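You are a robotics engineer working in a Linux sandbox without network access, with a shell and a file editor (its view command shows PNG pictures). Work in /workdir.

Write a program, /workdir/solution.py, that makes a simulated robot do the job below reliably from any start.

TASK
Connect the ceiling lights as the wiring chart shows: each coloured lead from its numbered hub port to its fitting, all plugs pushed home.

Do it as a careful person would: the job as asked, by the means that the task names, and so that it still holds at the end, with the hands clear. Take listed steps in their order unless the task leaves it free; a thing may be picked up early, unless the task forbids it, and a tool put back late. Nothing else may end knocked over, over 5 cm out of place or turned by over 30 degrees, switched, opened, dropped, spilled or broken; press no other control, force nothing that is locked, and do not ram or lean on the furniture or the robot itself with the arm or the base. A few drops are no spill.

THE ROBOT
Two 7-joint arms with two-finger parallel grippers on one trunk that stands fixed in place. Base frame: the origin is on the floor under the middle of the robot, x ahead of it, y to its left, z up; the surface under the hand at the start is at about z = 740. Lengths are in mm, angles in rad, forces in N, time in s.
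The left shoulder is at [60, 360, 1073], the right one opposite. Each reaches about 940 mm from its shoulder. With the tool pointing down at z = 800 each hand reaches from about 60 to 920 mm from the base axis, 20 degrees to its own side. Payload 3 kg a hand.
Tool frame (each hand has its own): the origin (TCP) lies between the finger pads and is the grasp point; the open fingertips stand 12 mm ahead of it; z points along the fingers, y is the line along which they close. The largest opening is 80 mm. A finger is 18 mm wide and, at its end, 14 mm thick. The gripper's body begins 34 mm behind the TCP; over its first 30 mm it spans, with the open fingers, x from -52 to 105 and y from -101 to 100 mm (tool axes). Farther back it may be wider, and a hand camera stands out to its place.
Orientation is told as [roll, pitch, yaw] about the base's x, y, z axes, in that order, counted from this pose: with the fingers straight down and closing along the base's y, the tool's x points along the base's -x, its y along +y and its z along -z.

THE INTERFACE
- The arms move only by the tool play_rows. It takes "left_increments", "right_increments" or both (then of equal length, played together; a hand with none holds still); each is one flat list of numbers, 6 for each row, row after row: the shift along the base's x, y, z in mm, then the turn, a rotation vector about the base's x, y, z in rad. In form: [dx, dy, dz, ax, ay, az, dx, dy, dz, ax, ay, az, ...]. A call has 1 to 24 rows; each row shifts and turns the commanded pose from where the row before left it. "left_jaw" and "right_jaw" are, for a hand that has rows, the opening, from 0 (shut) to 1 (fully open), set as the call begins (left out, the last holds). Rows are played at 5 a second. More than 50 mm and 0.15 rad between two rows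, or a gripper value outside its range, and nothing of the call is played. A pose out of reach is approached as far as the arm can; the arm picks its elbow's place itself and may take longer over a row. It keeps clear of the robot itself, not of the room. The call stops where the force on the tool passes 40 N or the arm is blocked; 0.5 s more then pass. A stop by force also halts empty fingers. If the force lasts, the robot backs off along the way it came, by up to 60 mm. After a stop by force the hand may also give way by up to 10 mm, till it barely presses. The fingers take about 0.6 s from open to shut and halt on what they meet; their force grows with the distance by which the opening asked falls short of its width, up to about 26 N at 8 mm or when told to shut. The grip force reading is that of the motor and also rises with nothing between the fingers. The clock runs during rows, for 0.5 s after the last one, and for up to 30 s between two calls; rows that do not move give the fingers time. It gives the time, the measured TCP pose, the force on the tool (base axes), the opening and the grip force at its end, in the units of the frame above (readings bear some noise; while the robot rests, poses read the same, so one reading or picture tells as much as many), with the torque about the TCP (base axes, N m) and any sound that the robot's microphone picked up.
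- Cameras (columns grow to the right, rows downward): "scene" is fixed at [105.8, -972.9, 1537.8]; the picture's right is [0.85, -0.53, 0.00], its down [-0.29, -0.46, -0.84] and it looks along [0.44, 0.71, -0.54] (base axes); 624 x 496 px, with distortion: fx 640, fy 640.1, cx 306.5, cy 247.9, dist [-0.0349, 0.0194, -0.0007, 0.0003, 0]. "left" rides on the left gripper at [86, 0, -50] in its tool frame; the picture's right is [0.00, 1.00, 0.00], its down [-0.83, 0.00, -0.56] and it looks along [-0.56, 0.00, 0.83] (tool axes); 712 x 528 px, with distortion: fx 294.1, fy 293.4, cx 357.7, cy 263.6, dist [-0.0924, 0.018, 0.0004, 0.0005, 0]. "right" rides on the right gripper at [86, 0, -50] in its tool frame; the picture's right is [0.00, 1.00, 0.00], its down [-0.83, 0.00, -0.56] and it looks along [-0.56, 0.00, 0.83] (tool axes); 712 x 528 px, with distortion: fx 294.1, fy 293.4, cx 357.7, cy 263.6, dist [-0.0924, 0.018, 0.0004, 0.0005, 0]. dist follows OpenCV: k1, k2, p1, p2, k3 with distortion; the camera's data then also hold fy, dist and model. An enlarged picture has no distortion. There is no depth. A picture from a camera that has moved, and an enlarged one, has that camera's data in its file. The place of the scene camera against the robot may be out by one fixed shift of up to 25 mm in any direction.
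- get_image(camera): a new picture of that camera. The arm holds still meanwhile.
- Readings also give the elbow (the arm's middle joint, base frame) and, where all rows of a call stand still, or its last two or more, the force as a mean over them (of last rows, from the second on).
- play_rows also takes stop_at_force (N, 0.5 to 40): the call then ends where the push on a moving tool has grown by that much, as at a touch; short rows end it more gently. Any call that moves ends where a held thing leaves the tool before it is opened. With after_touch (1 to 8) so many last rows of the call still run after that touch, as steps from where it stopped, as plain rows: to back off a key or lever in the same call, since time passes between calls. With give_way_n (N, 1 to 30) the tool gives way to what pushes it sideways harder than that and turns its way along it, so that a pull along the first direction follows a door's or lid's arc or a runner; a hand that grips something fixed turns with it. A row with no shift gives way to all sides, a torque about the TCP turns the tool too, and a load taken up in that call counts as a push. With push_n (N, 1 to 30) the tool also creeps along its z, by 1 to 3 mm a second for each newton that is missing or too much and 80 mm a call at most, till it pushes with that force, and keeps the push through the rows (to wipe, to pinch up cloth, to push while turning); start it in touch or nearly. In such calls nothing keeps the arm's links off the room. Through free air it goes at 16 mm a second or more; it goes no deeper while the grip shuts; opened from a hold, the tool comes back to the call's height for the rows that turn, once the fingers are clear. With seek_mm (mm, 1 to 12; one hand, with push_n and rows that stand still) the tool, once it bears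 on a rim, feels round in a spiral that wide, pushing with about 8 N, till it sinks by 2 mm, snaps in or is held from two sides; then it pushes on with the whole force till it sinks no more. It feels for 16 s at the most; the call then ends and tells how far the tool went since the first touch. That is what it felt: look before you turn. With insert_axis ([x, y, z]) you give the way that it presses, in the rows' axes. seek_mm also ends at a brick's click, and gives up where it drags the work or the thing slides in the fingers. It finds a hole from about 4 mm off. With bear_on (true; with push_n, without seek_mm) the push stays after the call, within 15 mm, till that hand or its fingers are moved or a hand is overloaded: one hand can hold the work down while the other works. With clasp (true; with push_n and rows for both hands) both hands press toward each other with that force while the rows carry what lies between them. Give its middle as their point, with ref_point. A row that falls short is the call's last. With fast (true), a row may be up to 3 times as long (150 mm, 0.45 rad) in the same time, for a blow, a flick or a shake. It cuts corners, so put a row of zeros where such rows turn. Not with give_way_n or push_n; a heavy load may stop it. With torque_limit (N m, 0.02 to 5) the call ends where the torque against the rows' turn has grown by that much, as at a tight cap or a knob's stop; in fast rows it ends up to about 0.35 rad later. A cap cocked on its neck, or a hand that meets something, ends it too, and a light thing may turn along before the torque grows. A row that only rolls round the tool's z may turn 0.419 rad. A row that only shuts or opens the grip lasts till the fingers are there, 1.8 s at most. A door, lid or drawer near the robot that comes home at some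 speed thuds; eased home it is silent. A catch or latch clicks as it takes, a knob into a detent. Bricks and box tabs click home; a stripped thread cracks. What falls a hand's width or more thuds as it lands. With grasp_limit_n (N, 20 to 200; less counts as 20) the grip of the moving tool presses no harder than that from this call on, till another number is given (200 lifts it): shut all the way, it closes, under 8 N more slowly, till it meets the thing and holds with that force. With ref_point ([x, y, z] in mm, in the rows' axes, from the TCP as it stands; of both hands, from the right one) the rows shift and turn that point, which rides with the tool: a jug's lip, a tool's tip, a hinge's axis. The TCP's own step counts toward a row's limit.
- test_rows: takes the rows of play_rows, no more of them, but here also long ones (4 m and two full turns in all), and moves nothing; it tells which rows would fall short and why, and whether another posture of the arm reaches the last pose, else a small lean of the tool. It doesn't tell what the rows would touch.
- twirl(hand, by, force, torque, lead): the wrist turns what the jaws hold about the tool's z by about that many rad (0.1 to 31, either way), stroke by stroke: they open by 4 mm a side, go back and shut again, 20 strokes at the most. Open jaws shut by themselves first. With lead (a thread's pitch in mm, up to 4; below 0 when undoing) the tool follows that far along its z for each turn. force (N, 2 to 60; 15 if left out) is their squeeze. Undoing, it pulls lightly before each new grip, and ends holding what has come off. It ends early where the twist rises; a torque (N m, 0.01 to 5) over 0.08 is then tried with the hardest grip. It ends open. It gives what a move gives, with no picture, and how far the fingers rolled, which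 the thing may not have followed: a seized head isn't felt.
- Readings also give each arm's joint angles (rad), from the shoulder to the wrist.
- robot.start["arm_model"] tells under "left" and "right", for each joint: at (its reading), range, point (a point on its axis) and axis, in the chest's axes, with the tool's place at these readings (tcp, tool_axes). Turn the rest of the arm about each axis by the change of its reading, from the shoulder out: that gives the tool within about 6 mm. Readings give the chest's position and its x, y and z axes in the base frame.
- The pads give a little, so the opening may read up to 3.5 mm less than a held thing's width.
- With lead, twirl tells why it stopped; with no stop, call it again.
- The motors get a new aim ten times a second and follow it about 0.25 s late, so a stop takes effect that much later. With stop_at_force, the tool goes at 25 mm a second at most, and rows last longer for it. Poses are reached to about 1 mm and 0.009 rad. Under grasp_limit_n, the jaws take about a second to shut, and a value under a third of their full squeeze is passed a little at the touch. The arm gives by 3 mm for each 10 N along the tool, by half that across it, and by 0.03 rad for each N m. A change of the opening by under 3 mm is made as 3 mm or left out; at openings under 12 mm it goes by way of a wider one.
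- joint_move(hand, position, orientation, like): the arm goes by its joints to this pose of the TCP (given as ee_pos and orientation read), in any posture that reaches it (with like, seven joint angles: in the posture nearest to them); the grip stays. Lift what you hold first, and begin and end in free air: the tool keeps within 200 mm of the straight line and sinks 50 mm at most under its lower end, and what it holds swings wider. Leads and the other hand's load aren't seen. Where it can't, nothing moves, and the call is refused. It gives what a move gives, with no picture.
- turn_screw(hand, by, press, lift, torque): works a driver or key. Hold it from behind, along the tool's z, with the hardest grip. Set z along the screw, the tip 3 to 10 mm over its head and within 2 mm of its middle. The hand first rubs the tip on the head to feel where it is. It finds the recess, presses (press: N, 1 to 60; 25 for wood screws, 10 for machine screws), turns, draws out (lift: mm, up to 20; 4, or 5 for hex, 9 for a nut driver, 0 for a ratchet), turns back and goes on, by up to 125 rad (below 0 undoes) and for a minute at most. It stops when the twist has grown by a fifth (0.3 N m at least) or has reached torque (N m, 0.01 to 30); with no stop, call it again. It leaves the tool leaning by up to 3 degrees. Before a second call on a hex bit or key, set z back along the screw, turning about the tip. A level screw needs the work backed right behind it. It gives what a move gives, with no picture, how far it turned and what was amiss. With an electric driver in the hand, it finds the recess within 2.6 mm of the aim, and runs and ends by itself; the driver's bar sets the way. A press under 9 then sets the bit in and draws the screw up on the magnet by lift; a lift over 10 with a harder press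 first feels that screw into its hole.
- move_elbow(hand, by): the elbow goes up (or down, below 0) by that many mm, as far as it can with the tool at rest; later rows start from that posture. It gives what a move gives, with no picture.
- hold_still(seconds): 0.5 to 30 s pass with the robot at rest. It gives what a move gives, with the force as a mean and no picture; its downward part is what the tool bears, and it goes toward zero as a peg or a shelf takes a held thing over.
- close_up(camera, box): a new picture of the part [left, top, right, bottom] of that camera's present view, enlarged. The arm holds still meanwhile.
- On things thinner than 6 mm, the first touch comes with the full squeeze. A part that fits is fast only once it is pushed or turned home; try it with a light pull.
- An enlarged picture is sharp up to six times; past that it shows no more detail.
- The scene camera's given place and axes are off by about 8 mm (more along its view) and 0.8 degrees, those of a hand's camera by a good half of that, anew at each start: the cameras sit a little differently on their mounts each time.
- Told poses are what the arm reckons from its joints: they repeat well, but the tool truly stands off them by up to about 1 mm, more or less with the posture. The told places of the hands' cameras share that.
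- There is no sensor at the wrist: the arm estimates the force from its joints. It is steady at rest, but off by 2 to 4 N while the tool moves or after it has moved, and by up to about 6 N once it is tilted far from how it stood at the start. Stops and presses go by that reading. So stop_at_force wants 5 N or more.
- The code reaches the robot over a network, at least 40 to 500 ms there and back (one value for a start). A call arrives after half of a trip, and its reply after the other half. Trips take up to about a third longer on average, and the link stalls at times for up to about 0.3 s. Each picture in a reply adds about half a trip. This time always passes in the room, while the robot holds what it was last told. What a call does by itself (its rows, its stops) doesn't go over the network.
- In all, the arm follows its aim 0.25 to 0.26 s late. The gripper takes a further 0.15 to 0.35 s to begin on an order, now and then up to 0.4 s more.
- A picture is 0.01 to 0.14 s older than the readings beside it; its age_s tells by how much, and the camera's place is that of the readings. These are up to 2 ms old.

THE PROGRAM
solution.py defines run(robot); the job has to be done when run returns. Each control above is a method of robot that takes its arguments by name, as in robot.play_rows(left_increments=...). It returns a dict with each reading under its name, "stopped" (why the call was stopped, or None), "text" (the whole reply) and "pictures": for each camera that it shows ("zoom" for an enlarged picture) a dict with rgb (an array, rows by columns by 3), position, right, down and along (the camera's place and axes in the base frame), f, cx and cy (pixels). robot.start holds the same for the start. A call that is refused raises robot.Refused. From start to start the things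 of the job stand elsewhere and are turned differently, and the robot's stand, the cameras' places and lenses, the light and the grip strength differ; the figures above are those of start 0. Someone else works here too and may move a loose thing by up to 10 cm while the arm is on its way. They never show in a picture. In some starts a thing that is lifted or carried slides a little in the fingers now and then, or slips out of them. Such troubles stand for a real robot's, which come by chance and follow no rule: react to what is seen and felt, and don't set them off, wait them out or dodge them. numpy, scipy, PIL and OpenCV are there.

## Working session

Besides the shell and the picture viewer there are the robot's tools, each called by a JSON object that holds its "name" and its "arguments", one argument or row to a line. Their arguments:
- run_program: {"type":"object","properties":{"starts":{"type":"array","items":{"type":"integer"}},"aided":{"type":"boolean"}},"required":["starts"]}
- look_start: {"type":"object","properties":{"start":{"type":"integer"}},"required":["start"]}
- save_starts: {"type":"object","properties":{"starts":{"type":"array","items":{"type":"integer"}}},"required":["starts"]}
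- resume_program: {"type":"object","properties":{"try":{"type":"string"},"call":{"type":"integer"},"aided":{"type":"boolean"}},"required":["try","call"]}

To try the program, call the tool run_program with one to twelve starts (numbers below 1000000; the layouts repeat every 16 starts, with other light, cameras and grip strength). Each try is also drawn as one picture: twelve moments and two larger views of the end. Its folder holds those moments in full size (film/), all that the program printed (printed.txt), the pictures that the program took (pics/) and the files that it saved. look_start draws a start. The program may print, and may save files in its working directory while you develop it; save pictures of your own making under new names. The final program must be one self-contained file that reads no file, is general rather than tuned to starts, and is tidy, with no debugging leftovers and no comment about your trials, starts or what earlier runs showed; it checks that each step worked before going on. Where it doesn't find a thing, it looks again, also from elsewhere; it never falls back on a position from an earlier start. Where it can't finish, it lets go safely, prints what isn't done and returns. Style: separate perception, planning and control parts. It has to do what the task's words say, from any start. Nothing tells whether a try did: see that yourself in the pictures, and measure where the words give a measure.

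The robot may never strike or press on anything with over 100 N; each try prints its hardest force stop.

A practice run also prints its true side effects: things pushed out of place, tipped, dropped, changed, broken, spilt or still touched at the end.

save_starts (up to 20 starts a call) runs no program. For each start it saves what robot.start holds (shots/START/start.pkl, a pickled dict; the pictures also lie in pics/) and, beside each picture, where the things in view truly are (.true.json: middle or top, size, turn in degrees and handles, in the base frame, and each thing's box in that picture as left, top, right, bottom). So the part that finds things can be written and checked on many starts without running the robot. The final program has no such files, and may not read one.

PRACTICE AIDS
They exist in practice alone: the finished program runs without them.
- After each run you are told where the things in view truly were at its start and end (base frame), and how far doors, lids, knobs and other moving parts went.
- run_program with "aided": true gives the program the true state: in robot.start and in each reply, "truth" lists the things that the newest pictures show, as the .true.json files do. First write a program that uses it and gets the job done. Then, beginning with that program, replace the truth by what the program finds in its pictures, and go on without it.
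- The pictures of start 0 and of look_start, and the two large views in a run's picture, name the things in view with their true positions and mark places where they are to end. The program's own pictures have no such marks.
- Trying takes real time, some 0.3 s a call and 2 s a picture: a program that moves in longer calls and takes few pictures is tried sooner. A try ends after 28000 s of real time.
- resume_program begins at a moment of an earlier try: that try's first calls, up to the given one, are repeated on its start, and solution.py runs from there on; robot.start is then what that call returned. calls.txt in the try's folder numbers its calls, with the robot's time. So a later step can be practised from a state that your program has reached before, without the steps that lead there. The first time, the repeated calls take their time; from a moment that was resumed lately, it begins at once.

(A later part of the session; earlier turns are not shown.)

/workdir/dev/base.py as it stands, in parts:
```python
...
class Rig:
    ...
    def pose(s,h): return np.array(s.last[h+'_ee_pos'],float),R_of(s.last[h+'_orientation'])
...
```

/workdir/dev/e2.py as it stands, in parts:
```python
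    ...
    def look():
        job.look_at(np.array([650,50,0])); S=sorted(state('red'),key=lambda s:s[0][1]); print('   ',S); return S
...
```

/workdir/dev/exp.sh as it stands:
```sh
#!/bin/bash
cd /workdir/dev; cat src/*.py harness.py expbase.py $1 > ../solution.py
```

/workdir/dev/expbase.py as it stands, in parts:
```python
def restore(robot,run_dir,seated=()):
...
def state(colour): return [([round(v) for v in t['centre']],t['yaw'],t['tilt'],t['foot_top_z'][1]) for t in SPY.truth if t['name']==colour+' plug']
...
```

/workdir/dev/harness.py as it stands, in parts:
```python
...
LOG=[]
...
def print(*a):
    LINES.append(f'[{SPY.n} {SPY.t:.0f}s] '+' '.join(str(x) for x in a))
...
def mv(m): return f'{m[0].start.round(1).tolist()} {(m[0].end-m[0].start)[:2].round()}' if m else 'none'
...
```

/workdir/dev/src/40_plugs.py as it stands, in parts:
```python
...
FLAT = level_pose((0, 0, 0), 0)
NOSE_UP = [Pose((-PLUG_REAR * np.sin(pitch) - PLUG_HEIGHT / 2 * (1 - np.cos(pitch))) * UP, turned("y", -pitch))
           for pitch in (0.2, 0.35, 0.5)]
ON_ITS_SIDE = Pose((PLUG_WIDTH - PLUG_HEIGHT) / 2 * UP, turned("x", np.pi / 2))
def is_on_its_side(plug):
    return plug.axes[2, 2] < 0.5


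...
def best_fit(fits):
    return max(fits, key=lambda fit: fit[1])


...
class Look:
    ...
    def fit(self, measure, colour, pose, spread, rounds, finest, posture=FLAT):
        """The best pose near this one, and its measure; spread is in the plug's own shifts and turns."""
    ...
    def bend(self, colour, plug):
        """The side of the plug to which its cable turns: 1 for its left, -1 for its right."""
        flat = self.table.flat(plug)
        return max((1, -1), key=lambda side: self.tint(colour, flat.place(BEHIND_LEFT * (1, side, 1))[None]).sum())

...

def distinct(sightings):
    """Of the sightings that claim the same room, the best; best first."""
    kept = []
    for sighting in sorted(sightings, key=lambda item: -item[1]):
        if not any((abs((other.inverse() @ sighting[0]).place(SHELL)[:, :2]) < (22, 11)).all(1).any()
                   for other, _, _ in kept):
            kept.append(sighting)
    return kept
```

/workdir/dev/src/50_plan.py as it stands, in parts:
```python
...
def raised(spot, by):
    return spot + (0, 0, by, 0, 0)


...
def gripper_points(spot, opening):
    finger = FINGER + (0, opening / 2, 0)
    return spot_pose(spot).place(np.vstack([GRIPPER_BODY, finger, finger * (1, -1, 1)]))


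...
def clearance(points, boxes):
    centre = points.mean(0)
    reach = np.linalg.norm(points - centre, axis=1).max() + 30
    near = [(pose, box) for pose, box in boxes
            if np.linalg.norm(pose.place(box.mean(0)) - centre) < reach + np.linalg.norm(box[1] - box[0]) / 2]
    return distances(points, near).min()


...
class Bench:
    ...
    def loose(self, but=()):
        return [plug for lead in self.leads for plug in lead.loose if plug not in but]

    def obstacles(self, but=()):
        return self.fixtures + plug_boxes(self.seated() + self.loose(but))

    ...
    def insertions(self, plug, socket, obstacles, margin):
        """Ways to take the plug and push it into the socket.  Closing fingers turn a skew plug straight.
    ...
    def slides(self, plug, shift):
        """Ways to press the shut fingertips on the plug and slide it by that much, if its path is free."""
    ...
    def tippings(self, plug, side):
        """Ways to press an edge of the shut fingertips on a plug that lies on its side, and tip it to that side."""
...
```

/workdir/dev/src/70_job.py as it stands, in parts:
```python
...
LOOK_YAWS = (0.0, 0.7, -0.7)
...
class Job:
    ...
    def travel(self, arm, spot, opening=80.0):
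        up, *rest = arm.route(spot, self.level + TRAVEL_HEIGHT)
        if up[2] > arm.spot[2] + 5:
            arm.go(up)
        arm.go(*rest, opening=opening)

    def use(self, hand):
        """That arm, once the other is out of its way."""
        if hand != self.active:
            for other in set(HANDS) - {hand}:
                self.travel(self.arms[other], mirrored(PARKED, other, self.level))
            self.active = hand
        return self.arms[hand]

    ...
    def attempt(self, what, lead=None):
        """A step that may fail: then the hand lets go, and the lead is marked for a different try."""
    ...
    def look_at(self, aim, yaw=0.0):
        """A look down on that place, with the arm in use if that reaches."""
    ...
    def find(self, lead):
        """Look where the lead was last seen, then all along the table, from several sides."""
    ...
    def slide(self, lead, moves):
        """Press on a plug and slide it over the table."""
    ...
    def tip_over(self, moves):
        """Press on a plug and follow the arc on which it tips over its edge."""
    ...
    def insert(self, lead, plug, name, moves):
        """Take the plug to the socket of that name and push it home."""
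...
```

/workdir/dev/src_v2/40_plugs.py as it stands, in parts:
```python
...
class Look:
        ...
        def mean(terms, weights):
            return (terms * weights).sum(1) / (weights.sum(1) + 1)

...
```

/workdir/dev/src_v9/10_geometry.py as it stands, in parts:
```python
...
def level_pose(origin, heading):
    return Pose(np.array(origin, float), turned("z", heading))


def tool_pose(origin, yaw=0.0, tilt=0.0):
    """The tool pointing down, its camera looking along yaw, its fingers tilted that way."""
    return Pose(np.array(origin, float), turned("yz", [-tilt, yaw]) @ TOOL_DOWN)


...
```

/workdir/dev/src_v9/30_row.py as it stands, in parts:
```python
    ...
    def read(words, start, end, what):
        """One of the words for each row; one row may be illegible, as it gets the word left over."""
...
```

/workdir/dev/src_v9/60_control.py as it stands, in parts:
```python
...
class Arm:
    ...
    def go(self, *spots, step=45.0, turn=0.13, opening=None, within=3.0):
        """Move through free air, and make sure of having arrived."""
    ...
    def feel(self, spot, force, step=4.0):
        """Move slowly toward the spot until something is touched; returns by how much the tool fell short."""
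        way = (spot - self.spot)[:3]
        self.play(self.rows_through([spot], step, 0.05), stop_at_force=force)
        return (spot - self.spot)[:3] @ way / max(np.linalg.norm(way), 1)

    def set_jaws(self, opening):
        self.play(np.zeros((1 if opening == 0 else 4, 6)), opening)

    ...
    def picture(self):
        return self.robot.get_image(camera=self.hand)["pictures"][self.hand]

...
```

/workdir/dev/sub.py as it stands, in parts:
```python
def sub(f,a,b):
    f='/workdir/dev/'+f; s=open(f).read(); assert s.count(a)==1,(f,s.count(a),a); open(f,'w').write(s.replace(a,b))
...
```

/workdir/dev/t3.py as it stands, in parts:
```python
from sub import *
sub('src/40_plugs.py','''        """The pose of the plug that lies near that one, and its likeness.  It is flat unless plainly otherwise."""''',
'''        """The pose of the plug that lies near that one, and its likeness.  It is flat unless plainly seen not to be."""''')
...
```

{"name": "resume_program", "arguments": {
  "try": "055_start7009",
  "call": 358,
  "aided": true
}}

```text
start 7009: the program ran to its end; ended at 1026 s after 24 calls; force stops 0; side effects: none; picture: runs/065_start7009/film.png
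truly, at the start (base frame, mm): white lead middle [677.0, -289.0, 744.0]; white plug middle [694.0, -136.0, 749.0], turned 31.0 degrees; white plug middle [645.0, -166.0, 749.0], turned 32.0 degrees; red lead middle [843.0, -299.0, 785.0]; red plug middle [716.0, -315.0, 749.0], turned 109.0 degrees; red plug middle [735.0, -369.0, 749.0], turned 109.0 degrees; blue lead middle [842.0, 385.0, 744.0]; blue plug middle [716.0, 363.0, 749.0], turned 89.0 degrees; blue plug middle [715.0, 305.0, 749.0], turned 89.0 degrees; black lead middle [705.0, 142.0, 744.0]; black plug middle [678.0, -10.0, 749.0], turned -179.0 degrees; black plug middle [736.0, -9.0, 749.0], turned -179.0 degrees
truly, at the end (base frame, mm): white lead middle [626.0, 175.0, 755.0]; white plug middle [761.0, 78.0, 770.0], turned -90.0 degrees; white plug middle [761.0, 182.0, 770.0], turned -90.0 degrees; red lead middle [544.0, 312.0, 744.0]; red plug middle [668.0, 337.0, 754.0], turned 16.0 degrees; red plug middle [657.0, 418.0, 751.0], turned -64.0 degrees; blue lead middle [527.0, -412.0, 744.0]; blue plug middle [649.0, -372.0, 750.0], turned -89.0 degrees; blue plug middle [655.0, -344.0, 749.0], turned -91.0 degrees; black lead middle [612.0, -127.0, 755.0]; black plug middle [761.0, -182.0, 771.0], turned -90.0 degrees; black plug middle [761.0, -78.0, 770.0], turned -90.0 degrees
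[2 972s] seen [([658.0, 415.0, 758.0], 28, 0.35, False), ([658.0, 346.0, 754.0], 7, 0.0, True)] true [([658, 347, 754], -24.0, 90, 768.0), ([659, 415, 757], -60.0, 95, 774.0)]
[4 977s] bend -1 [650.6, 349.3, 783.0, -1.4, -0.5] [-4. 30.]
[10 994s] 8 [651.2, 349.5, 783.2] [0.4, 0.2, -0.6] stopped in row 19 (left hand): the force on the tool changed by as muc
[10 994s] 9 [646.4, 379.5, 770.7] [0.1, 0.2, -1.0] 
[10 994s] 10 [646.8, 379.9, 800.6] [-0.4, 0.2, -0.8] 
[13 999s] seen [([659.0, 416.0, 749.0], 25, 0.0, False), ([662.0, 349.0, 754.0], 4, 0.0, True)] true [([662, 350, 754], 12.0, 90, 768.0), ([657, 418, 751], -64.0, 90, 762.0)]
[15 1004s] bend -1 [654.9, 356.4, 782.0, -1.5, -0.2] [-2. 30.]
[21 1020s] 19 [654.9, 356.6, 781.9] [0.7, 1.9, 0.3] stopped in row 18 (left hand): the force on the tool changed by as muc
[21 1020s] 20 [653.2, 387.3, 769.6] [0.6, 0.7, 0.1] 
[21 1020s] 21 [652.6, 386.9, 799.6] [0.5, 1.3, -0.6] 
[24 1025s] seen [([659.0, 416.0, 749.0], 25, 0.0, False), ([668.0, 336.0, 754.0], -2, 0.0, True)] true [([668, 337, 754], 16.0, 90, 768.0), ([657, 418, 751], -64.0, 90, 762.0)]
```

```bash
cd /workdir/dev; cat > e3.py <<'E'
def st(job,lead):
    job.find(lead)
    print('seen',[(p.origin.round().tolist(),round(np.degrees(p.heading)),round(float(p.pitch),2),bool(is_on_its_side(p))) for p in lead.loose],'true',state('red'))
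def experiment(robot):
    job,L=restore(robot,'055_start7009',('port 1','the white downlight','port 4','the black downlight'))
    job.active='left'; lead=L['red']; lead.loose=[level_pose((658,347,749),0),level_pose((659,415,749),0)]
    st(job,lead); b=job.bench
    plug=[p for p in lead.loose if not is_on_its_side(p)][0]; name='the exit sign'
    with job.attempt('first'):
        job.insert(lead,plug,name,b.insertions(plug,lead.sockets[name],b.obstacles([plug]),3))
    st(job,lead)
    for k in range(2):
        side=[p for p in lead.loose if is_on_its_side(p)]
        if not side: break
        plug=side[0]; b=job.look_at(plug.origin).bend('red',plug); moves=job.bench.tippings(plug,-b); print('bend',b,mv(moves))
        job.tip_over(moves)
        for r in LOG[-3:]: print(r['n'],r.get('ee_pos'),r.get('force'),(r['stopped'] or '')[:70])
        st(job,lead)
E
./exp.sh e3.py
```

```text
(no output)
```

{"name": "resume_program", "arguments": {
  "try": "055_start7009",
  "call": 358,
  "aided": true
}}

```text
start 7009: the program ran to its end; ended at 1057 s after 36 calls; force stops 0; side effects: none; picture: runs/066_start7009/film.png
truly, at the start (base frame, mm): white lead middle [677.0, -289.0, 744.0]; white plug middle [694.0, -136.0, 749.0], turned 31.0 degrees; white plug middle [645.0, -166.0, 749.0], turned 32.0 degrees; red lead middle [843.0, -299.0, 785.0]; red plug middle [716.0, -315.0, 749.0], turned 109.0 degrees; red plug middle [735.0, -369.0, 749.0], turned 109.0 degrees; blue lead middle [842.0, 385.0, 744.0]; blue plug middle [716.0, 363.0, 749.0], turned 89.0 degrees; blue plug middle [715.0, 305.0, 749.0], turned 89.0 degrees; black lead middle [705.0, 142.0, 744.0]; black plug middle [678.0, -10.0, 749.0], turned -179.0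 degrees; black plug middle [736.0, -9.0, 749.0], turned -179.0 degrees
truly, at the end (base frame, mm): white lead middle [626.0, 175.0, 755.0]; white plug middle [761.0, 78.0, 770.0], turned -90.0 degrees; white plug middle [761.0, 182.0, 770.0], turned -90.0 degrees; red lead middle [544.0, 321.0, 746.0]; red plug middle [655.0, 372.0, 754.0], turned 13.0 degrees; red plug middle [657.0, 417.0, 750.0], turned -65.0 degrees; blue lead middle [527.0, -412.0, 744.0]; blue plug middle [649.0, -372.0, 750.0], turned -89.0 degrees; blue plug middle [655.0, -344.0, 749.0], turned -91.0 degrees; black lead middle [612.0, -127.0, 755.0]; black plug middle [761.0, -182.0, 771.0], turned -90.0 degrees; black plug middle [761.0, -78.0, 770.0], turned -90.0 degrees
[2 972s] seen [([658.0, 415.0, 758.0], 28, 0.35, False), ([658.0, 346.0, 754.0], 7, 0.0, True)] true [([658, 347, 754], -24.0, 90, 768.0), ([659, 415, 757], -60.0, 95, 774.0)]
[2 972s] insert red the exit sign [641.6, 405.9, 764.6, -2.6, -0.6] [ 104. -110.]
[10 992s] first: the fingers closed to 31 mm
[14 1001s] seen [([660.0, 413.0, 754.0], 27, 0.2, False), ([658.0, 346.0, 754.0], 7, 0.0, True)] true [([658, 347, 754], -19.0, 90, 768.0), ([659, 414, 757], -61.0, 95, 774.0)]
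[16 1007s] bend -1 [651.1, 349.3, 783.0, -1.5, -0.5] [-4. 30.]
[22 1023s] 20 [651.4, 348.9, 783.2] [0.1, 0.9, 0.5] stopped in row 18 (left hand): the force on the tool changed by as muc
[22 1023s] 21 [650.3, 370.2, 782.9] [-0.1, 0.3, 0.7] stopped in row 11 (left hand): the force on the tool changed by as muc
[22 1023s] 22 [650.3, 370.5, 813.1] [-0.6, 0.2, 0.0] 
[25 1029s] seen [([658.0, 416.0, 749.0], 24, 0.0, False), ([654.0, 366.0, 754.0], 180, 0.0, True)] true [([658, 367, 754], 13.0, 90, 768.0), ([657, 417, 750], -65.0, 90, 761.0)]
[27 1034s] bend -1 [660.9, 358.7, 782.0, 1.6, -0.2] [ -0. -30.]
[33 1051s] 31 [661.5, 358.4, 782.0] [1.6, 0.9, 0.0] stopped in row 18 (left hand): the force on the tool changed by as muc
[33 1051s] 32 [661.0, 328.7, 769.4] [0.9, 0.4, -0.9] 
[33 1051s] 33 [660.4, 328.9, 800.0] [0.9, 1.0, -0.7] 
[36 1056s] seen [([658.0, 416.0, 749.0], 24, 0.0, False), ([652.0, 371.0, 754.0], -178, 0.0, True)] true [([655, 372, 754], 13.0, 90, 768.0), ([657, 417, 750], -65.0, 90, 760.0)]
```

```bash
cd /workdir/dev; cat > e3.py <<'E'
def st(job,lead):
    job.find(lead)
    print('seen',[(p.origin.round().tolist(),round(np.degrees(p.heading)),round(float(p.pitch),2),bool(is_on_its_side(p))) for p in lead.loose],'true',state('red'))
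def tip(job,lead):
    side=[p for p in lead.loose if is_on_its_side(p)]
    if not side: return
    plug=side[0]
    if abs(plug.heading)>1.6: plug=plug@level_pose((-13,0,0),np.pi)
    moves=job.bench.tippings(plug,1); print('tip',mv(moves))
    job.tip_over(moves)
    for r in LOG[-3:-1]: print(r['n'],r.get('ee_pos'),r.get('force'),(r['stopped'] or '')[:70])
    st(job,lead)
def experiment(robot):
    job,L=restore(robot,'055_start7009',('port 1','the white downlight','port 4','the black downlight'))
    job.active='left'; lead=L['red']; lead.loose=[level_pose((658,347,749),0),level_pose((659,415,749),0)]
    st(job,lead); b=job.bench
    tip(job,lead)
    plug=[p for p in lead.loose if not is_on_its_side(p)][0]; name='the exit sign'
    with job.attempt('first'):
        job.insert(lead,plug,name,b.insertions(plug,lead.sockets[name],b.obstacles([plug]),3))
    st(job,lead)
    for k in range(2): tip(job,lead)
E
./exp.sh e3.py
```

```text
(no output)
```

{"name": "resume_program", "arguments": {
  "try": "055_start7009",
  "call": 358,
  "aided": true
}}

```text
start 7009: the program ran to its end; ended at 1010 s after 16 calls; force stops 0; side effects: none; picture: runs/067_start7009/film.png
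truly, at the start (base frame, mm): white lead middle [677.0, -289.0, 744.0]; white plug middle [694.0, -136.0, 749.0], turned 31.0 degrees; white plug middle [645.0, -166.0, 749.0], turned 32.0 degrees; red lead middle [843.0, -299.0, 785.0]; red plug middle [716.0, -315.0, 749.0], turned 109.0 degrees; red plug middle [735.0, -369.0, 749.0], turned 109.0 degrees; blue lead middle [842.0, 385.0, 744.0]; blue plug middle [716.0, 363.0, 749.0], turned 89.0 degrees; blue plug middle [715.0, 305.0, 749.0], turned 89.0 degrees; black lead middle [705.0, 142.0, 744.0]; black plug middle [678.0, -10.0, 749.0], turned -179.0 degrees; black plug middle [736.0, -9.0, 749.0], turned -179.0 degrees
truly, at the end (base frame, mm): white lead middle [626.0, 175.0, 755.0]; white plug middle [761.0, 78.0, 770.0], turned -90.0 degrees; white plug middle [761.0, 182.0, 770.0], turned -90.0 degrees; red lead middle [544.0, 320.0, 746.0]; red plug middle [657.0, 365.0, 754.0], turned 2.0 degrees; red plug middle [657.0, 417.0, 751.0], turned -65.0 degrees; blue lead middle [527.0, -412.0, 744.0]; blue plug middle [649.0, -372.0, 750.0], turned -89.0 degrees; blue plug middle [655.0, -344.0, 749.0], turned -91.0 degrees; black lead middle [612.0, -127.0, 755.0]; black plug middle [761.0, -182.0, 771.0], turned -90.0 degrees; black plug middle [761.0, -78.0, 770.0], turned -90.0 degrees
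[2 972s] seen [([658.0, 415.0, 758.0], 28, 0.35, False), ([658.0, 346.0, 754.0], 7, 0.0, True)] true [([658, 347, 754], -24.0, 90, 768.0), ([659, 415, 757], -60.0, 95, 774.0)]
[2 972s] tip [650.6, 349.3, 783.0, -1.4, -0.5] [-4. 30.]
[8 992s] 6 [651.2, 348.3, 783.1] [-0.2, 0.5, -0.3] stopped in row 18 (left hand): the force on the tool changed by as muc
[8 992s] 7 [649.3, 369.7, 783.0] [-0.4, 0.2, 2.0] stopped in row 11 (left hand): the force on the tool changed by as muc
[13 1002s] seen [([658.0, 416.0, 749.0], 24, 0.0, False), ([658.0, 364.0, 754.0], 11, 0.0, True)] true [([657, 365, 754], 2.0, 90, 768.0), ([657, 417, 751], -65.0, 90, 761.0)]
[13 1002s] insert red the exit sign none
[13 1002s] first: neither arm can make the move
[16 1009s] seen [([658.0, 416.0, 749.0], 24, 0.0, False), ([657.0, 365.0, 754.0], 7, 0.0, True)] true [([657, 365, 754], 2.0, 90, 768.0), ([657, 417, 751], -65.0, 90, 761.0)]
[16 1009s] tip none
[16 1009s] Traceback (most recent call last):
  File "solution.py", line 1726, in run
    try: experiment(robot)
         ~~~~~~~~~~^^^^^^^
  File "solution.py", line 1753, in experiment
    for k in range(2): tip(job,lead)
                       ~~~^^^^^^^^^^
  File "solution.py", line 1741, in tip
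    job.tip_over(moves)
    ~~~~~~~~~~~~^^^^^^^
  File "solution.py", line 1395, in tip_over
    move, arm = self.feasible(moves)
                ~~~~~~~~~~~~~^^^^^^^
  File "solution.py", line 1260, in feasible
    raise Hindered("neither arm can make the move")
<run_path>.Hindered: neither arm can make the move
```

```bash
cd /workdir; for d in runs/02[1-6]_start33; do echo "== $d"; grep -v -E '!!|inhand' $d/lines.txt | cut -c1-170 | head -9; done
```

```text
== runs/021_start33
[2 497s] [699.1  22.5 754.2] -1.5279249836154367 True
[3 497s] start [([700, 22, 754], -91.0, 90, 768.0)] [680.5, 21.6, 895.4, 0.0, -0.1] 79.6
[3 497s] [-0.99908116 -0.04285821 -0.        ] 0.04287134317945984 [ -5.04714416  -0.21651051 -14.12371973]
[6 510s] True [ 0.39597393 -0.24751843 -0.30649917 -0.00197332  0.00400246]
[7 510s] touch [([700, 22, 754], -173.0, 90, 768.0)] [699.3, 28.7, 782.0, 0.04, 0.3] 0.0
[9 513s] dragged [([690, 22, 756], 3.0, 90, 773.0)] [674.7, 28.1, 781.7, 0.04, 0.31] 0.0
[11 514s] up [([694, 27, 754], -116.0, 90, 768.0)] [674.2, 28.8, 796.9, 0.04, 0.3] 0.0
[14 517s] [693.1  26.7 754.2] -1.4983431141230124 0.0 True
[15 517s] end [([694, 27, 754], -116.0, 90, 768.0)] [678.8, 23.0, 895.2, 0.0, -0.09] 79.6
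== runs/022_start33
[2 497s] [699.2  22.4 754.2] -1.5290661702315538 0.0 True
[3 497s] start [([700, 22, 754], -91.0, 90, 768.0)] [680.5, 21.6, 895.4, 0.0, -0.1] 79.6
[6 509s] True [-0.05304562  0.10674361 -0.40649917 -0.00173016 -0.001     ]
[7 509s] touch [([700, 22, 754], -168.0, 90, 768.0)] [707.9, 29.4, 781.9, 0.04, 0.3] 0.0
[9 511s] dragged [([706, 23, 756], -178.0, 90, 773.0)] [718.7, 30.1, 781.8, 0.04, 0.3] 0.0
[11 514s] dragged [([694, 23, 754], -112.0, 90, 768.0)] [728.6, 31.2, 772.6, 0.04, 0.3] 0.0
[13 516s] dragged [([694, 23, 754], -112.0, 90, 768.0)] [739.6, 32.2, 765.4, 0.04, 0.3] 0.0
[15 517s] up [([694, 23, 754], -112.0, 90, 768.0)] [739.6, 32.8, 785.4, 0.04, 0.3] 0.0
[18 520s] [694.1  22.5 754.2] -1.488671759129452 0.0 True
== runs/023_start33
[2 497s] [699.2  22.4 754.2] -1.5290661702315538 0.0 True
[3 497s] start [([700, 22, 754], -91.0, 90, 768.0)] [680.5, 21.6, 895.4, 0.0, -0.1] [0.0, 0.0, 0.2]
[6 509s] True [ 8.42601496e-01  4.15333840e-01 -3.06499166e-01 -1.73015656e-03
 -5.55111512e-17]
[7 509s] touch [([700, 22, 754], -174.0, 90, 768.0)] [703.8, 29.5, 782.0, 0.0, 0.3] [0.0, -1.6, 0.4]
[9 511s] 0.25 [([701, 22, 754], -82.0, 90, 768.0)] [709.8, 30.3, 782.2, 0.0, 0.3] [-1.6, -1.2, -0.6]
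[11 512s] 0.5 [([701, 22, 754], -82.0, 90, 768.0)] [719.0, 30.1, 782.2, 0.0, 0.3] [-1.6, -0.3, 0.2]
[13 514s] 0.75 [([701, 22, 754], -82.0, 90, 768.0)] [725.2, 30.3, 780.6, 0.0, 0.3] [-0.9, 0.2, 0.1]
[15 516s] 1.0 [([701, 22, 754], -82.0, 90, 768.0)] [731.8, 30.7, 776.6, 0.0, 0.3] [-1.2, 0.1, 0.4]
== runs/024_start33
[2 497s] [699.2  22.4 754.2] -1.5290661702315538 0.0 True
[3 497s] start [([700, 22, 754], -91.0, 90, 768.0)] [680.5, 21.6, 895.4, 0.0, -0.1] [0.0, 0.0, 0.2]
[6 509s] True [ 0.34434265  0.33189775 -0.30649917 -0.00114294 -0.00199893]
[7 509s] touch [([701, 22, 754], 134.0, 90, 768.0)] [705.3, 29.5, 782.0, 0.0, 0.3] [-0.3, -1.2, 0.7]
[9 511s] dragged [([704, 21, 754], -168.0, 90, 768.0)] [708.3, 28.1, 781.9, 0.0, 0.3] [-2.8, -1.9, 7.9]
[11 514s] dragged [([708, 21, 754], -176.0, 90, 768.0)] [712.5, 28.6, 781.8, 0.0, 0.3] [-3.1, -0.6, 7.9]
[13 516s] dragged [([711, 21, 754], -176.0, 90, 768.0)] [716.0, 28.7, 782.0, 0.0, 0.3] [-3.0, -0.4, 8.5]
[15 518s] dragged [([715, 22, 754], -174.0, 90, 768.0)] [719.9, 29.0, 782.1, 0.0, 0.3] [-2.8, -0.4, 9.0]
[17 520s] dragged [([718, 22, 754], -179.0, 90, 768.0)] [722.9, 29.1, 781.9, 0.0, 0.3] [-3.1, -0.2, 9.1]
== runs/025_start33
[2 497s] [699.2  22.4 754.2] -1.5290661702315538 0.0 True
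[3 497s] start [([700, 22, 754], -91.0, 90, 768.0)] [680.5, 21.6, 895.4, 0.0, -0.1] [0.0, 0.0, 0.2]
[6 505s] Traceback (most recent call last):
  File "solution.py", line 1582, in run
    try: experiment(robot)
         ~~~~~~~~~~^^^^^^^
  File "solution.py", line 1604, in experiment
    job.travel(arm,raised(start,75),opening=0.); arm.go(raised(start,30),step=20.,within=1.5)
    ~~~~~~~~~~^^^^^^^^^^^^^^^^^^^^^^^^^^^^^^^^^
== runs/026_start33
[2 497s] [699.2  22.4 754.2] -1.5290661702315538 0.0 True
[3 497s] start [([700, 22, 754], -91.0, 90, 768.0)] [680.5, 21.6, 895.4, 0.0, -0.1] [0.0, 0.0, 0.2]
[6 510s] True [ 0.23432889 -0.31339745 -0.86858908 -0.00873016  0.001     ]
[7 510s] touch [([700, 22, 754], -167.0, 90, 768.0)] [694.3, 28.4, 782.3, 0.0, 0.6] [0.2, -2.0, 1.0]
[9 512s] dragged [([698, 22, 755], 2.0, 90, 770.0)] [690.4, 28.3, 782.6, 0.0, 0.6] [1.5, -2.5, 9.4]
[11 515s] dragged [([695, 22, 756], 2.0, 90, 772.0)] [685.1, 28.0, 782.0, 0.0, 0.6] [0.3, -0.7, 7.7]
[13 517s] dragged [([701, 24, 756], 6.0, 90, 772.0)] [680.7, 28.2, 776.9, 0.0, 0.6] [0.5, -1.2, 2.2]
[15 519s] dragged [([709, 27, 756], 10.0, 90, 773.0)] [676.1, 28.9, 766.1, 0.0, 0.6] [1.0, -1.2, 1.3]
[17 522s] dragged [([711, 38, 754], -105.0, 90, 768.0)] [673.6, 28.6, 754.4, 0.0, 0.6] [3.9, -0.8, 7.1]
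```

```bash
cd /workdir/dev; cat > e3.py <<'E'
def st(job,lead):
    job.find(lead)
    print('seen',[(p.origin.round().tolist(),round(np.degrees(p.heading)),round(float(p.pitch),2),bool(is_on_its_side(p))) for p in lead.loose],'true',state('red'))
def roll_back(job,lead,side,t0=0.5,t1=-0.9):
    plug=[p for p in lead.loose if is_on_its_side(p)][0]
    if abs(plug.heading)>1.6: plug=plug@level_pose((-13,0,0),np.pi)
    arm=job.use('left'); yaw=plug.heading-side*np.pi/2   # camera toward the side that rises
    def spot(t,up=0): 
        axis=np.r_[plug.origin[:2],job.level+14+up]
        return np.array([*(axis-19*tool_pose((0,0,0),yaw,-t).axes[:,2]),yaw,-t])
    s=spot(t0); print('start',s.round(1),'clear',[round(clearance(gripper_points(spot(t,u),66),job.bench.obstacles([p for p in lead.loose if is_on_its_side(p)]))) for t,u in((t0,0),(t1,8))],[round(gripper_points(spot(t,u),66)[:,2].min()-job.level) for t,u in((t0,0),(t1,8))])
    job.travel(arm,raised(s,75)); arm.go(raised(s,30),opening=68.,step=15.,within=1.2)
    print('short',arm.feel(s,force=6,step=3.)); arm.set_jaws(0); print('open',arm.opening)
    arm.picture(); print(state('red'))
    arm.go(spot(t0,8),*[spot(t,8) for t in np.linspace(t0,t1,12)[1:]],turn=0.13); arm.picture(); print('rolled',arm.opening,state('red'))
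    arm.set_jaws(68); arm.picture(); print('released',state('red'))
    arm.go(arm.spot-(*(50*arm.pose.axes[:,2]),0,0),step=12.)
    st(job,lead)
def experiment(robot):
    job,L=restore(robot,'055_start7009',('port 1','the white downlight','port 4','the black downlight'))
    job.active='left'; lead=L['red']; lead.loose=[level_pose((658,347,749),0),level_pose((659,415,749),0)]
    st(job,lead); b=job.bench
    plug=[p for p in lead.loose if is_on_its_side(p)][0]
    m=b.slides(plug,np.array([0,-30.,0]))
    for x in m: x.start[2]+=10; x.end[2]+=10
    job.slide(lead,m); st(job,lead)
    roll_back(job,lead,1)
E
./exp.sh e3.py
```

```text
(no output)
```

{"name": "resume_program", "arguments": {
  "try": "055_start7009",
  "call": 358,
  "aided": true
}}

```text
start 7009: the program ran to its end; ended at 1013 s after 18 calls; force stops 1, the hardest at 42 N; side effects: pl red lead a is still touched; pl red lead b is still touched; picture: runs/068_start7009/film.png
truly, at the start (base frame, mm): white lead middle [677.0, -289.0, 744.0]; white plug middle [694.0, -136.0, 749.0], turned 31.0 degrees; white plug middle [645.0, -166.0, 749.0], turned 32.0 degrees; red lead middle [843.0, -299.0, 785.0]; red plug middle [716.0, -315.0, 749.0], turned 109.0 degrees; red plug middle [735.0, -369.0, 749.0], turned 109.0 degrees; blue lead middle [842.0, 385.0, 744.0]; blue plug middle [716.0, 363.0, 749.0], turned 89.0 degrees; blue plug middle [715.0, 305.0, 749.0], turned 89.0 degrees; black lead middle [705.0, 142.0, 744.0]; black plug middle [678.0, -10.0, 749.0], turned -179.0 degrees; black plug middle [736.0, -9.0, 749.0], turned -179.0 degrees
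truly, at the end (base frame, mm): white lead middle [626.0, 175.0, 755.0]; white plug middle [761.0, 78.0, 770.0], turned -90.0 degrees; white plug middle [761.0, 182.0, 770.0], turned -90.0 degrees; red lead middle [536.0, 342.0, 801.0]; red plug middle [666.0, 316.0, 773.0], turned -100.0 degrees; red plug middle [658.0, 421.0, 753.0], turned -68.0 degrees; blue lead middle [527.0, -412.0, 744.0]; blue plug middle [649.0, -372.0, 750.0], turned -89.0 degrees; blue plug middle [655.0, -344.0, 749.0], turned -91.0 degrees; black lead middle [612.0, -127.0, 755.0]; black plug middle [761.0, -182.0, 771.0], turned -90.0 degrees; black plug middle [761.0, -78.0, 770.0], turned -90.0 degrees
[2 972s] seen [([658.0, 415.0, 758.0], 28, 0.35, False), ([658.0, 346.0, 754.0], 7, 0.0, True)] true [([658, 347, 754], -24.0, 90, 768.0), ([659, 415, 757], -60.0, 95, 774.0)]
[2 972s] slide red [651.1, 345.2, 780.2, 0.0, 0.0] [  0. -30.]
[11 992s] seen [([661.0, 414.0, 749.0], 24, 0.0, False), ([661.0, 311.0, 754.0], -10, 0.0, True)] true [([661, 312, 755], -8.0, 91, 769.0), ([658, 416, 753], -64.0, 90, 766.0)]
[11 992s] start [ 6.590e+02  3.022e+02  7.708e+02 -1.700e+00 -5.000e-01] clear [13, -8] [16, -23]
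[14 1005s] short -0.1411280429970975
[15 1007s] open 51.9
[16 1007s] [([661, 312, 754], 150.0, 90, 768.0), ([658, 416, 753], -64.0, 90, 766.0)]
[18 1013s] Traceback (most recent call last):
  File "solution.py", line 1726, in run
    try: experiment(robot)
         ~~~~~~~~~~^^^^^^^
  File "solution.py", line 1758, in experiment
    roll_back(job,lead,1)
    ~~~~~~~~~^^^^^^^^^^^^
  File "solution.py", line 1746, in roll_back
    arm.go(spot(t0,8),*[spot(t,8) for t in np.linspace(t0,t1,12)[1:]],turn=0.13); arm.picture(); print('rolled',arm.opening,state('red'))
    ~~~~~~^^^^^^^^^^^^^^^^^^^^^^^^^^^^^^^^^^^^^^^^^^^^^^^^^^^^^^^^^^^^^^^^^^^^^^
  File "solution.py", line 1124, in go
    raise Trouble(f"the {self.hand} arm was {stopped}")
<run_path>.Trouble: the left arm was stopped in row 1 (left hand): the force on the tool passed its limit at 42 N (the readings are from after the stop); the commanded pose is now the measured one
```

```bash
cd /workdir/dev; sed -i 's/yaw=plug.heading-side\*np.pi\/2/yaw=plug.heading+side*np.pi\/2/; s/tool_pose((0,0,0),yaw,-t).axes\[:,2\]),yaw,-t\])/tool_pose((0,0,0),yaw,t).axes[:,2]),yaw,t])/' e3.py; grep -n "yaw" e3.py; ./exp.sh e3.py
```

```text
7:    arm=job.use('left'); yaw=plug.heading+side*np.pi/2   # camera toward the side that rises
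10:        return np.array([*(axis-19*tool_pose((0,0,0),yaw,t).axes[:,2]),yaw,t])
```

{"name": "resume_program", "arguments": {
  "try": "055_start7009",
  "call": 358,
  "aided": true
}}

```text
start 7009: the program ran to its end; ended at 993 s after 11 calls; force stops 0; side effects: none; picture: runs/069_start7009/film.png
truly, at the start (base frame, mm): white lead middle [677.0, -289.0, 744.0]; white plug middle [694.0, -136.0, 749.0], turned 31.0 degrees; white plug middle [645.0, -166.0, 749.0], turned 32.0 degrees; red lead middle [843.0, -299.0, 785.0]; red plug middle [716.0, -315.0, 749.0], turned 109.0 degrees; red plug middle [735.0, -369.0, 749.0], turned 109.0 degrees; blue lead middle [842.0, 385.0, 744.0]; blue plug middle [716.0, 363.0, 749.0], turned 89.0 degrees; blue plug middle [715.0, 305.0, 749.0], turned 89.0 degrees; black lead middle [705.0, 142.0, 744.0]; black plug middle [678.0, -10.0, 749.0], turned -179.0 degrees; black plug middle [736.0, -9.0, 749.0], turned -179.0 degrees
truly, at the end (base frame, mm): white lead middle [626.0, 175.0, 755.0]; white plug middle [761.0, 78.0, 770.0], turned -90.0 degrees; white plug middle [761.0, 182.0, 770.0], turned -90.0 degrees; red lead middle [536.0, 311.0, 741.0]; red plug middle [664.0, 311.0, 754.0], turned -10.0 degrees; red plug middle [658.0, 416.0, 753.0], turned -64.0 degrees; blue lead middle [527.0, -412.0, 744.0]; blue plug middle [649.0, -372.0, 750.0], turned -89.0 degrees; blue plug middle [655.0, -344.0, 749.0], turned -91.0 degrees; black lead middle [612.0, -127.0, 755.0]; black plug middle [761.0, -182.0, 771.0], turned -90.0 degrees; black plug middle [761.0, -78.0, 770.0], turned -90.0 degrees
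[2 972s] seen [([658.0, 415.0, 758.0], 28, 0.35, False), ([658.0, 346.0, 754.0], 7, 0.0, True)] true [([658, 347, 754], -24.0, 90, 768.0), ([659, 415, 757], -60.0, 95, 774.0)]
[2 972s] slide red [651.1, 345.2, 780.2, 0.0, 0.0] [  0. -30.]
[11 992s] seen [([661.0, 414.0, 749.0], 24, 0.0, False), ([655.0, 314.0, 761.0], 159, 0.5, False)] true [([664, 311, 754], -10.0, 91, 769.0), ([658, 416, 753], -64.0, 90, 765.0)]
[11 992s] Traceback (most recent call last):
  File "solution.py", line 1726, in run
    try: experiment(robot)
         ~~~~~~~~~~^^^^^^^
  File "solution.py", line 1758, in experiment
    roll_back(job,lead,1)
    ~~~~~~~~~^^^^^^^^^^^^
  File "solution.py", line 1736, in roll_back
    plug=[p for p in lead.loose if is_on_its_side(p)][0]
         ~~~~~~~~~~~~~~~~~~~~~~~~~~~~~~~~~~~~~~~~~~~~^^^
IndexError: list index out of range
```

```bash
cd /workdir/dev; cat > /tmp/e.py <<'E'
from sub import *
sub('src/40_plugs.py','''def distinct(sightings):''','''def agreed_pose(looks, colour, plug):
    """The pose near that one, either way round and however it lies, that best explains all the looks together."""
    def likeness(*arguments):
        return np.mean([look.likeness(*arguments) for look in looks], axis=0)

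    flat = looks[0].table.flat(plug)
    starts = (flat, flat @ level_pose((-10, 0, 0), np.pi))
    return best_fit(looks[0].fit(likeness, colour, start, (4, 4, 0, 0, 0, 0.2), 9, 0.8, posture)
                    for start, posture in itertools.product(starts, (FLAT, ON_ITS_SIDE, *NOSE_UP)))[0]


def distinct(sightings):''')
E
PYTHONPATH=. python /tmp/e.py; python - <<'E'
s=open('e3.py').read()
s=s.replace('''    plug=[p for p in lead.loose if is_on_its_side(p)][0]
    if abs(plug.heading)>1.6: plug=plug@level_pose((-13,0,0),np.pi)
''','''    plug=min(lead.loose,key=lambda p:p.origin[1]); looks=[job.look_at(plug.origin,y) for y in LOOK_YAWS]
    i=lead.loose.index(plug); plug=lead.loose[i]=agreed_pose(looks,'red',plug); print('agreed',plug.origin.round(1),round(np.degrees(plug.heading)),is_on_its_side(plug),[l.bend('red',plug) for l in looks])
''')
open('e3.py','w').write(s)
E
./exp.sh e3.py
```

```text
(no output)
```

{"name": "resume_program", "arguments": {
  "try": "055_start7009",
  "call": 358,
  "aided": true
}}

```text
start 7009: the program ran to its end; ended at 1036 s after 30 calls; force stops 0; side effects: none; picture: runs/070_start7009/film.png
truly, at the start (base frame, mm): white lead middle [677.0, -289.0, 744.0]; white plug middle [694.0, -136.0, 749.0], turned 31.0 degrees; white plug middle [645.0, -166.0, 749.0], turned 32.0 degrees; red lead middle [843.0, -299.0, 785.0]; red plug middle [716.0, -315.0, 749.0], turned 109.0 degrees; red plug middle [735.0, -369.0, 749.0], turned 109.0 degrees; blue lead middle [842.0, 385.0, 744.0]; blue plug middle [716.0, 363.0, 749.0], turned 89.0 degrees; blue plug middle [715.0, 305.0, 749.0], turned 89.0 degrees; black lead middle [705.0, 142.0, 744.0]; black plug middle [678.0, -10.0, 749.0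], turned -179.0 degrees; black plug middle [736.0, -9.0, 749.0], turned -179.0 degrees
truly, at the end (base frame, mm): white lead middle [626.0, 175.0, 755.0]; white plug middle [761.0, 78.0, 770.0], turned -90.0 degrees; white plug middle [761.0, 182.0, 770.0], turned -90.0 degrees; red lead middle [538.0, 322.0, 765.0]; red plug middle [670.0, 321.0, 755.0], turned -73.0 degrees; red plug middle [657.0, 419.0, 749.0], turned -65.0 degrees; blue lead middle [527.0, -412.0, 744.0]; blue plug middle [649.0, -372.0, 750.0], turned -89.0 degrees; blue plug middle [655.0, -344.0, 749.0], turned -91.0 degrees; black lead middle [612.0, -127.0, 755.0]; black plug middle [761.0, -182.0, 771.0], turned -90.0 degrees; black plug middle [761.0, -78.0, 770.0], turned -90.0 degrees
[2 972s] seen [([658.0, 415.0, 758.0], 29, 0.35, False), ([658.0, 346.0, 754.0], 7, 0.0, True)] true [([658, 347, 754], -24.0, 90, 768.0), ([659, 415, 757], -60.0, 95, 774.0)]
[2 972s] slide red [651.5, 345.5, 780.2, 0.0, 0.0] [  0. -30.]
[11 992s] seen [([661.0, 414.0, 749.0], 24, 0.0, False), ([664.0, 310.0, 754.0], -16, 0.0, True)] true [([664, 310, 754], -11.0, 91, 769.0), ([658, 416, 753], -65.0, 90, 765.0)]
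[17 1006s] agreed [664.5 308.6 754.2] -9 True [-1, -1, -1]
[17 1006s] start [6.631e+02 2.996e+02 7.708e+02 1.400e+00 5.000e-01] clear [8, 0] [16, 19]
[20 1018s] short -1.2535919314682429
[21 1020s] open 52.1
[22 1020s] [([665, 310, 754], 52.0, 90, 768.0), ([658, 416, 753], -65.0, 90, 765.0)]
[24 1024s] rolled 52.1 [([665, 310, 761], -99.0, 92, 773.0)]
[26 1027s] released [([670, 321, 755], -73.0, 104, 771.0)]
[30 1035s] seen [([657.0, 418.0, 749.0], 25, 0.0, False), ([671.0, 320.0, 754.0], 18, 0.2, False)] true [([670, 321, 755], -73.0, 104, 771.0), ([657, 419, 749], -65.0, 90, 758.0)]
```

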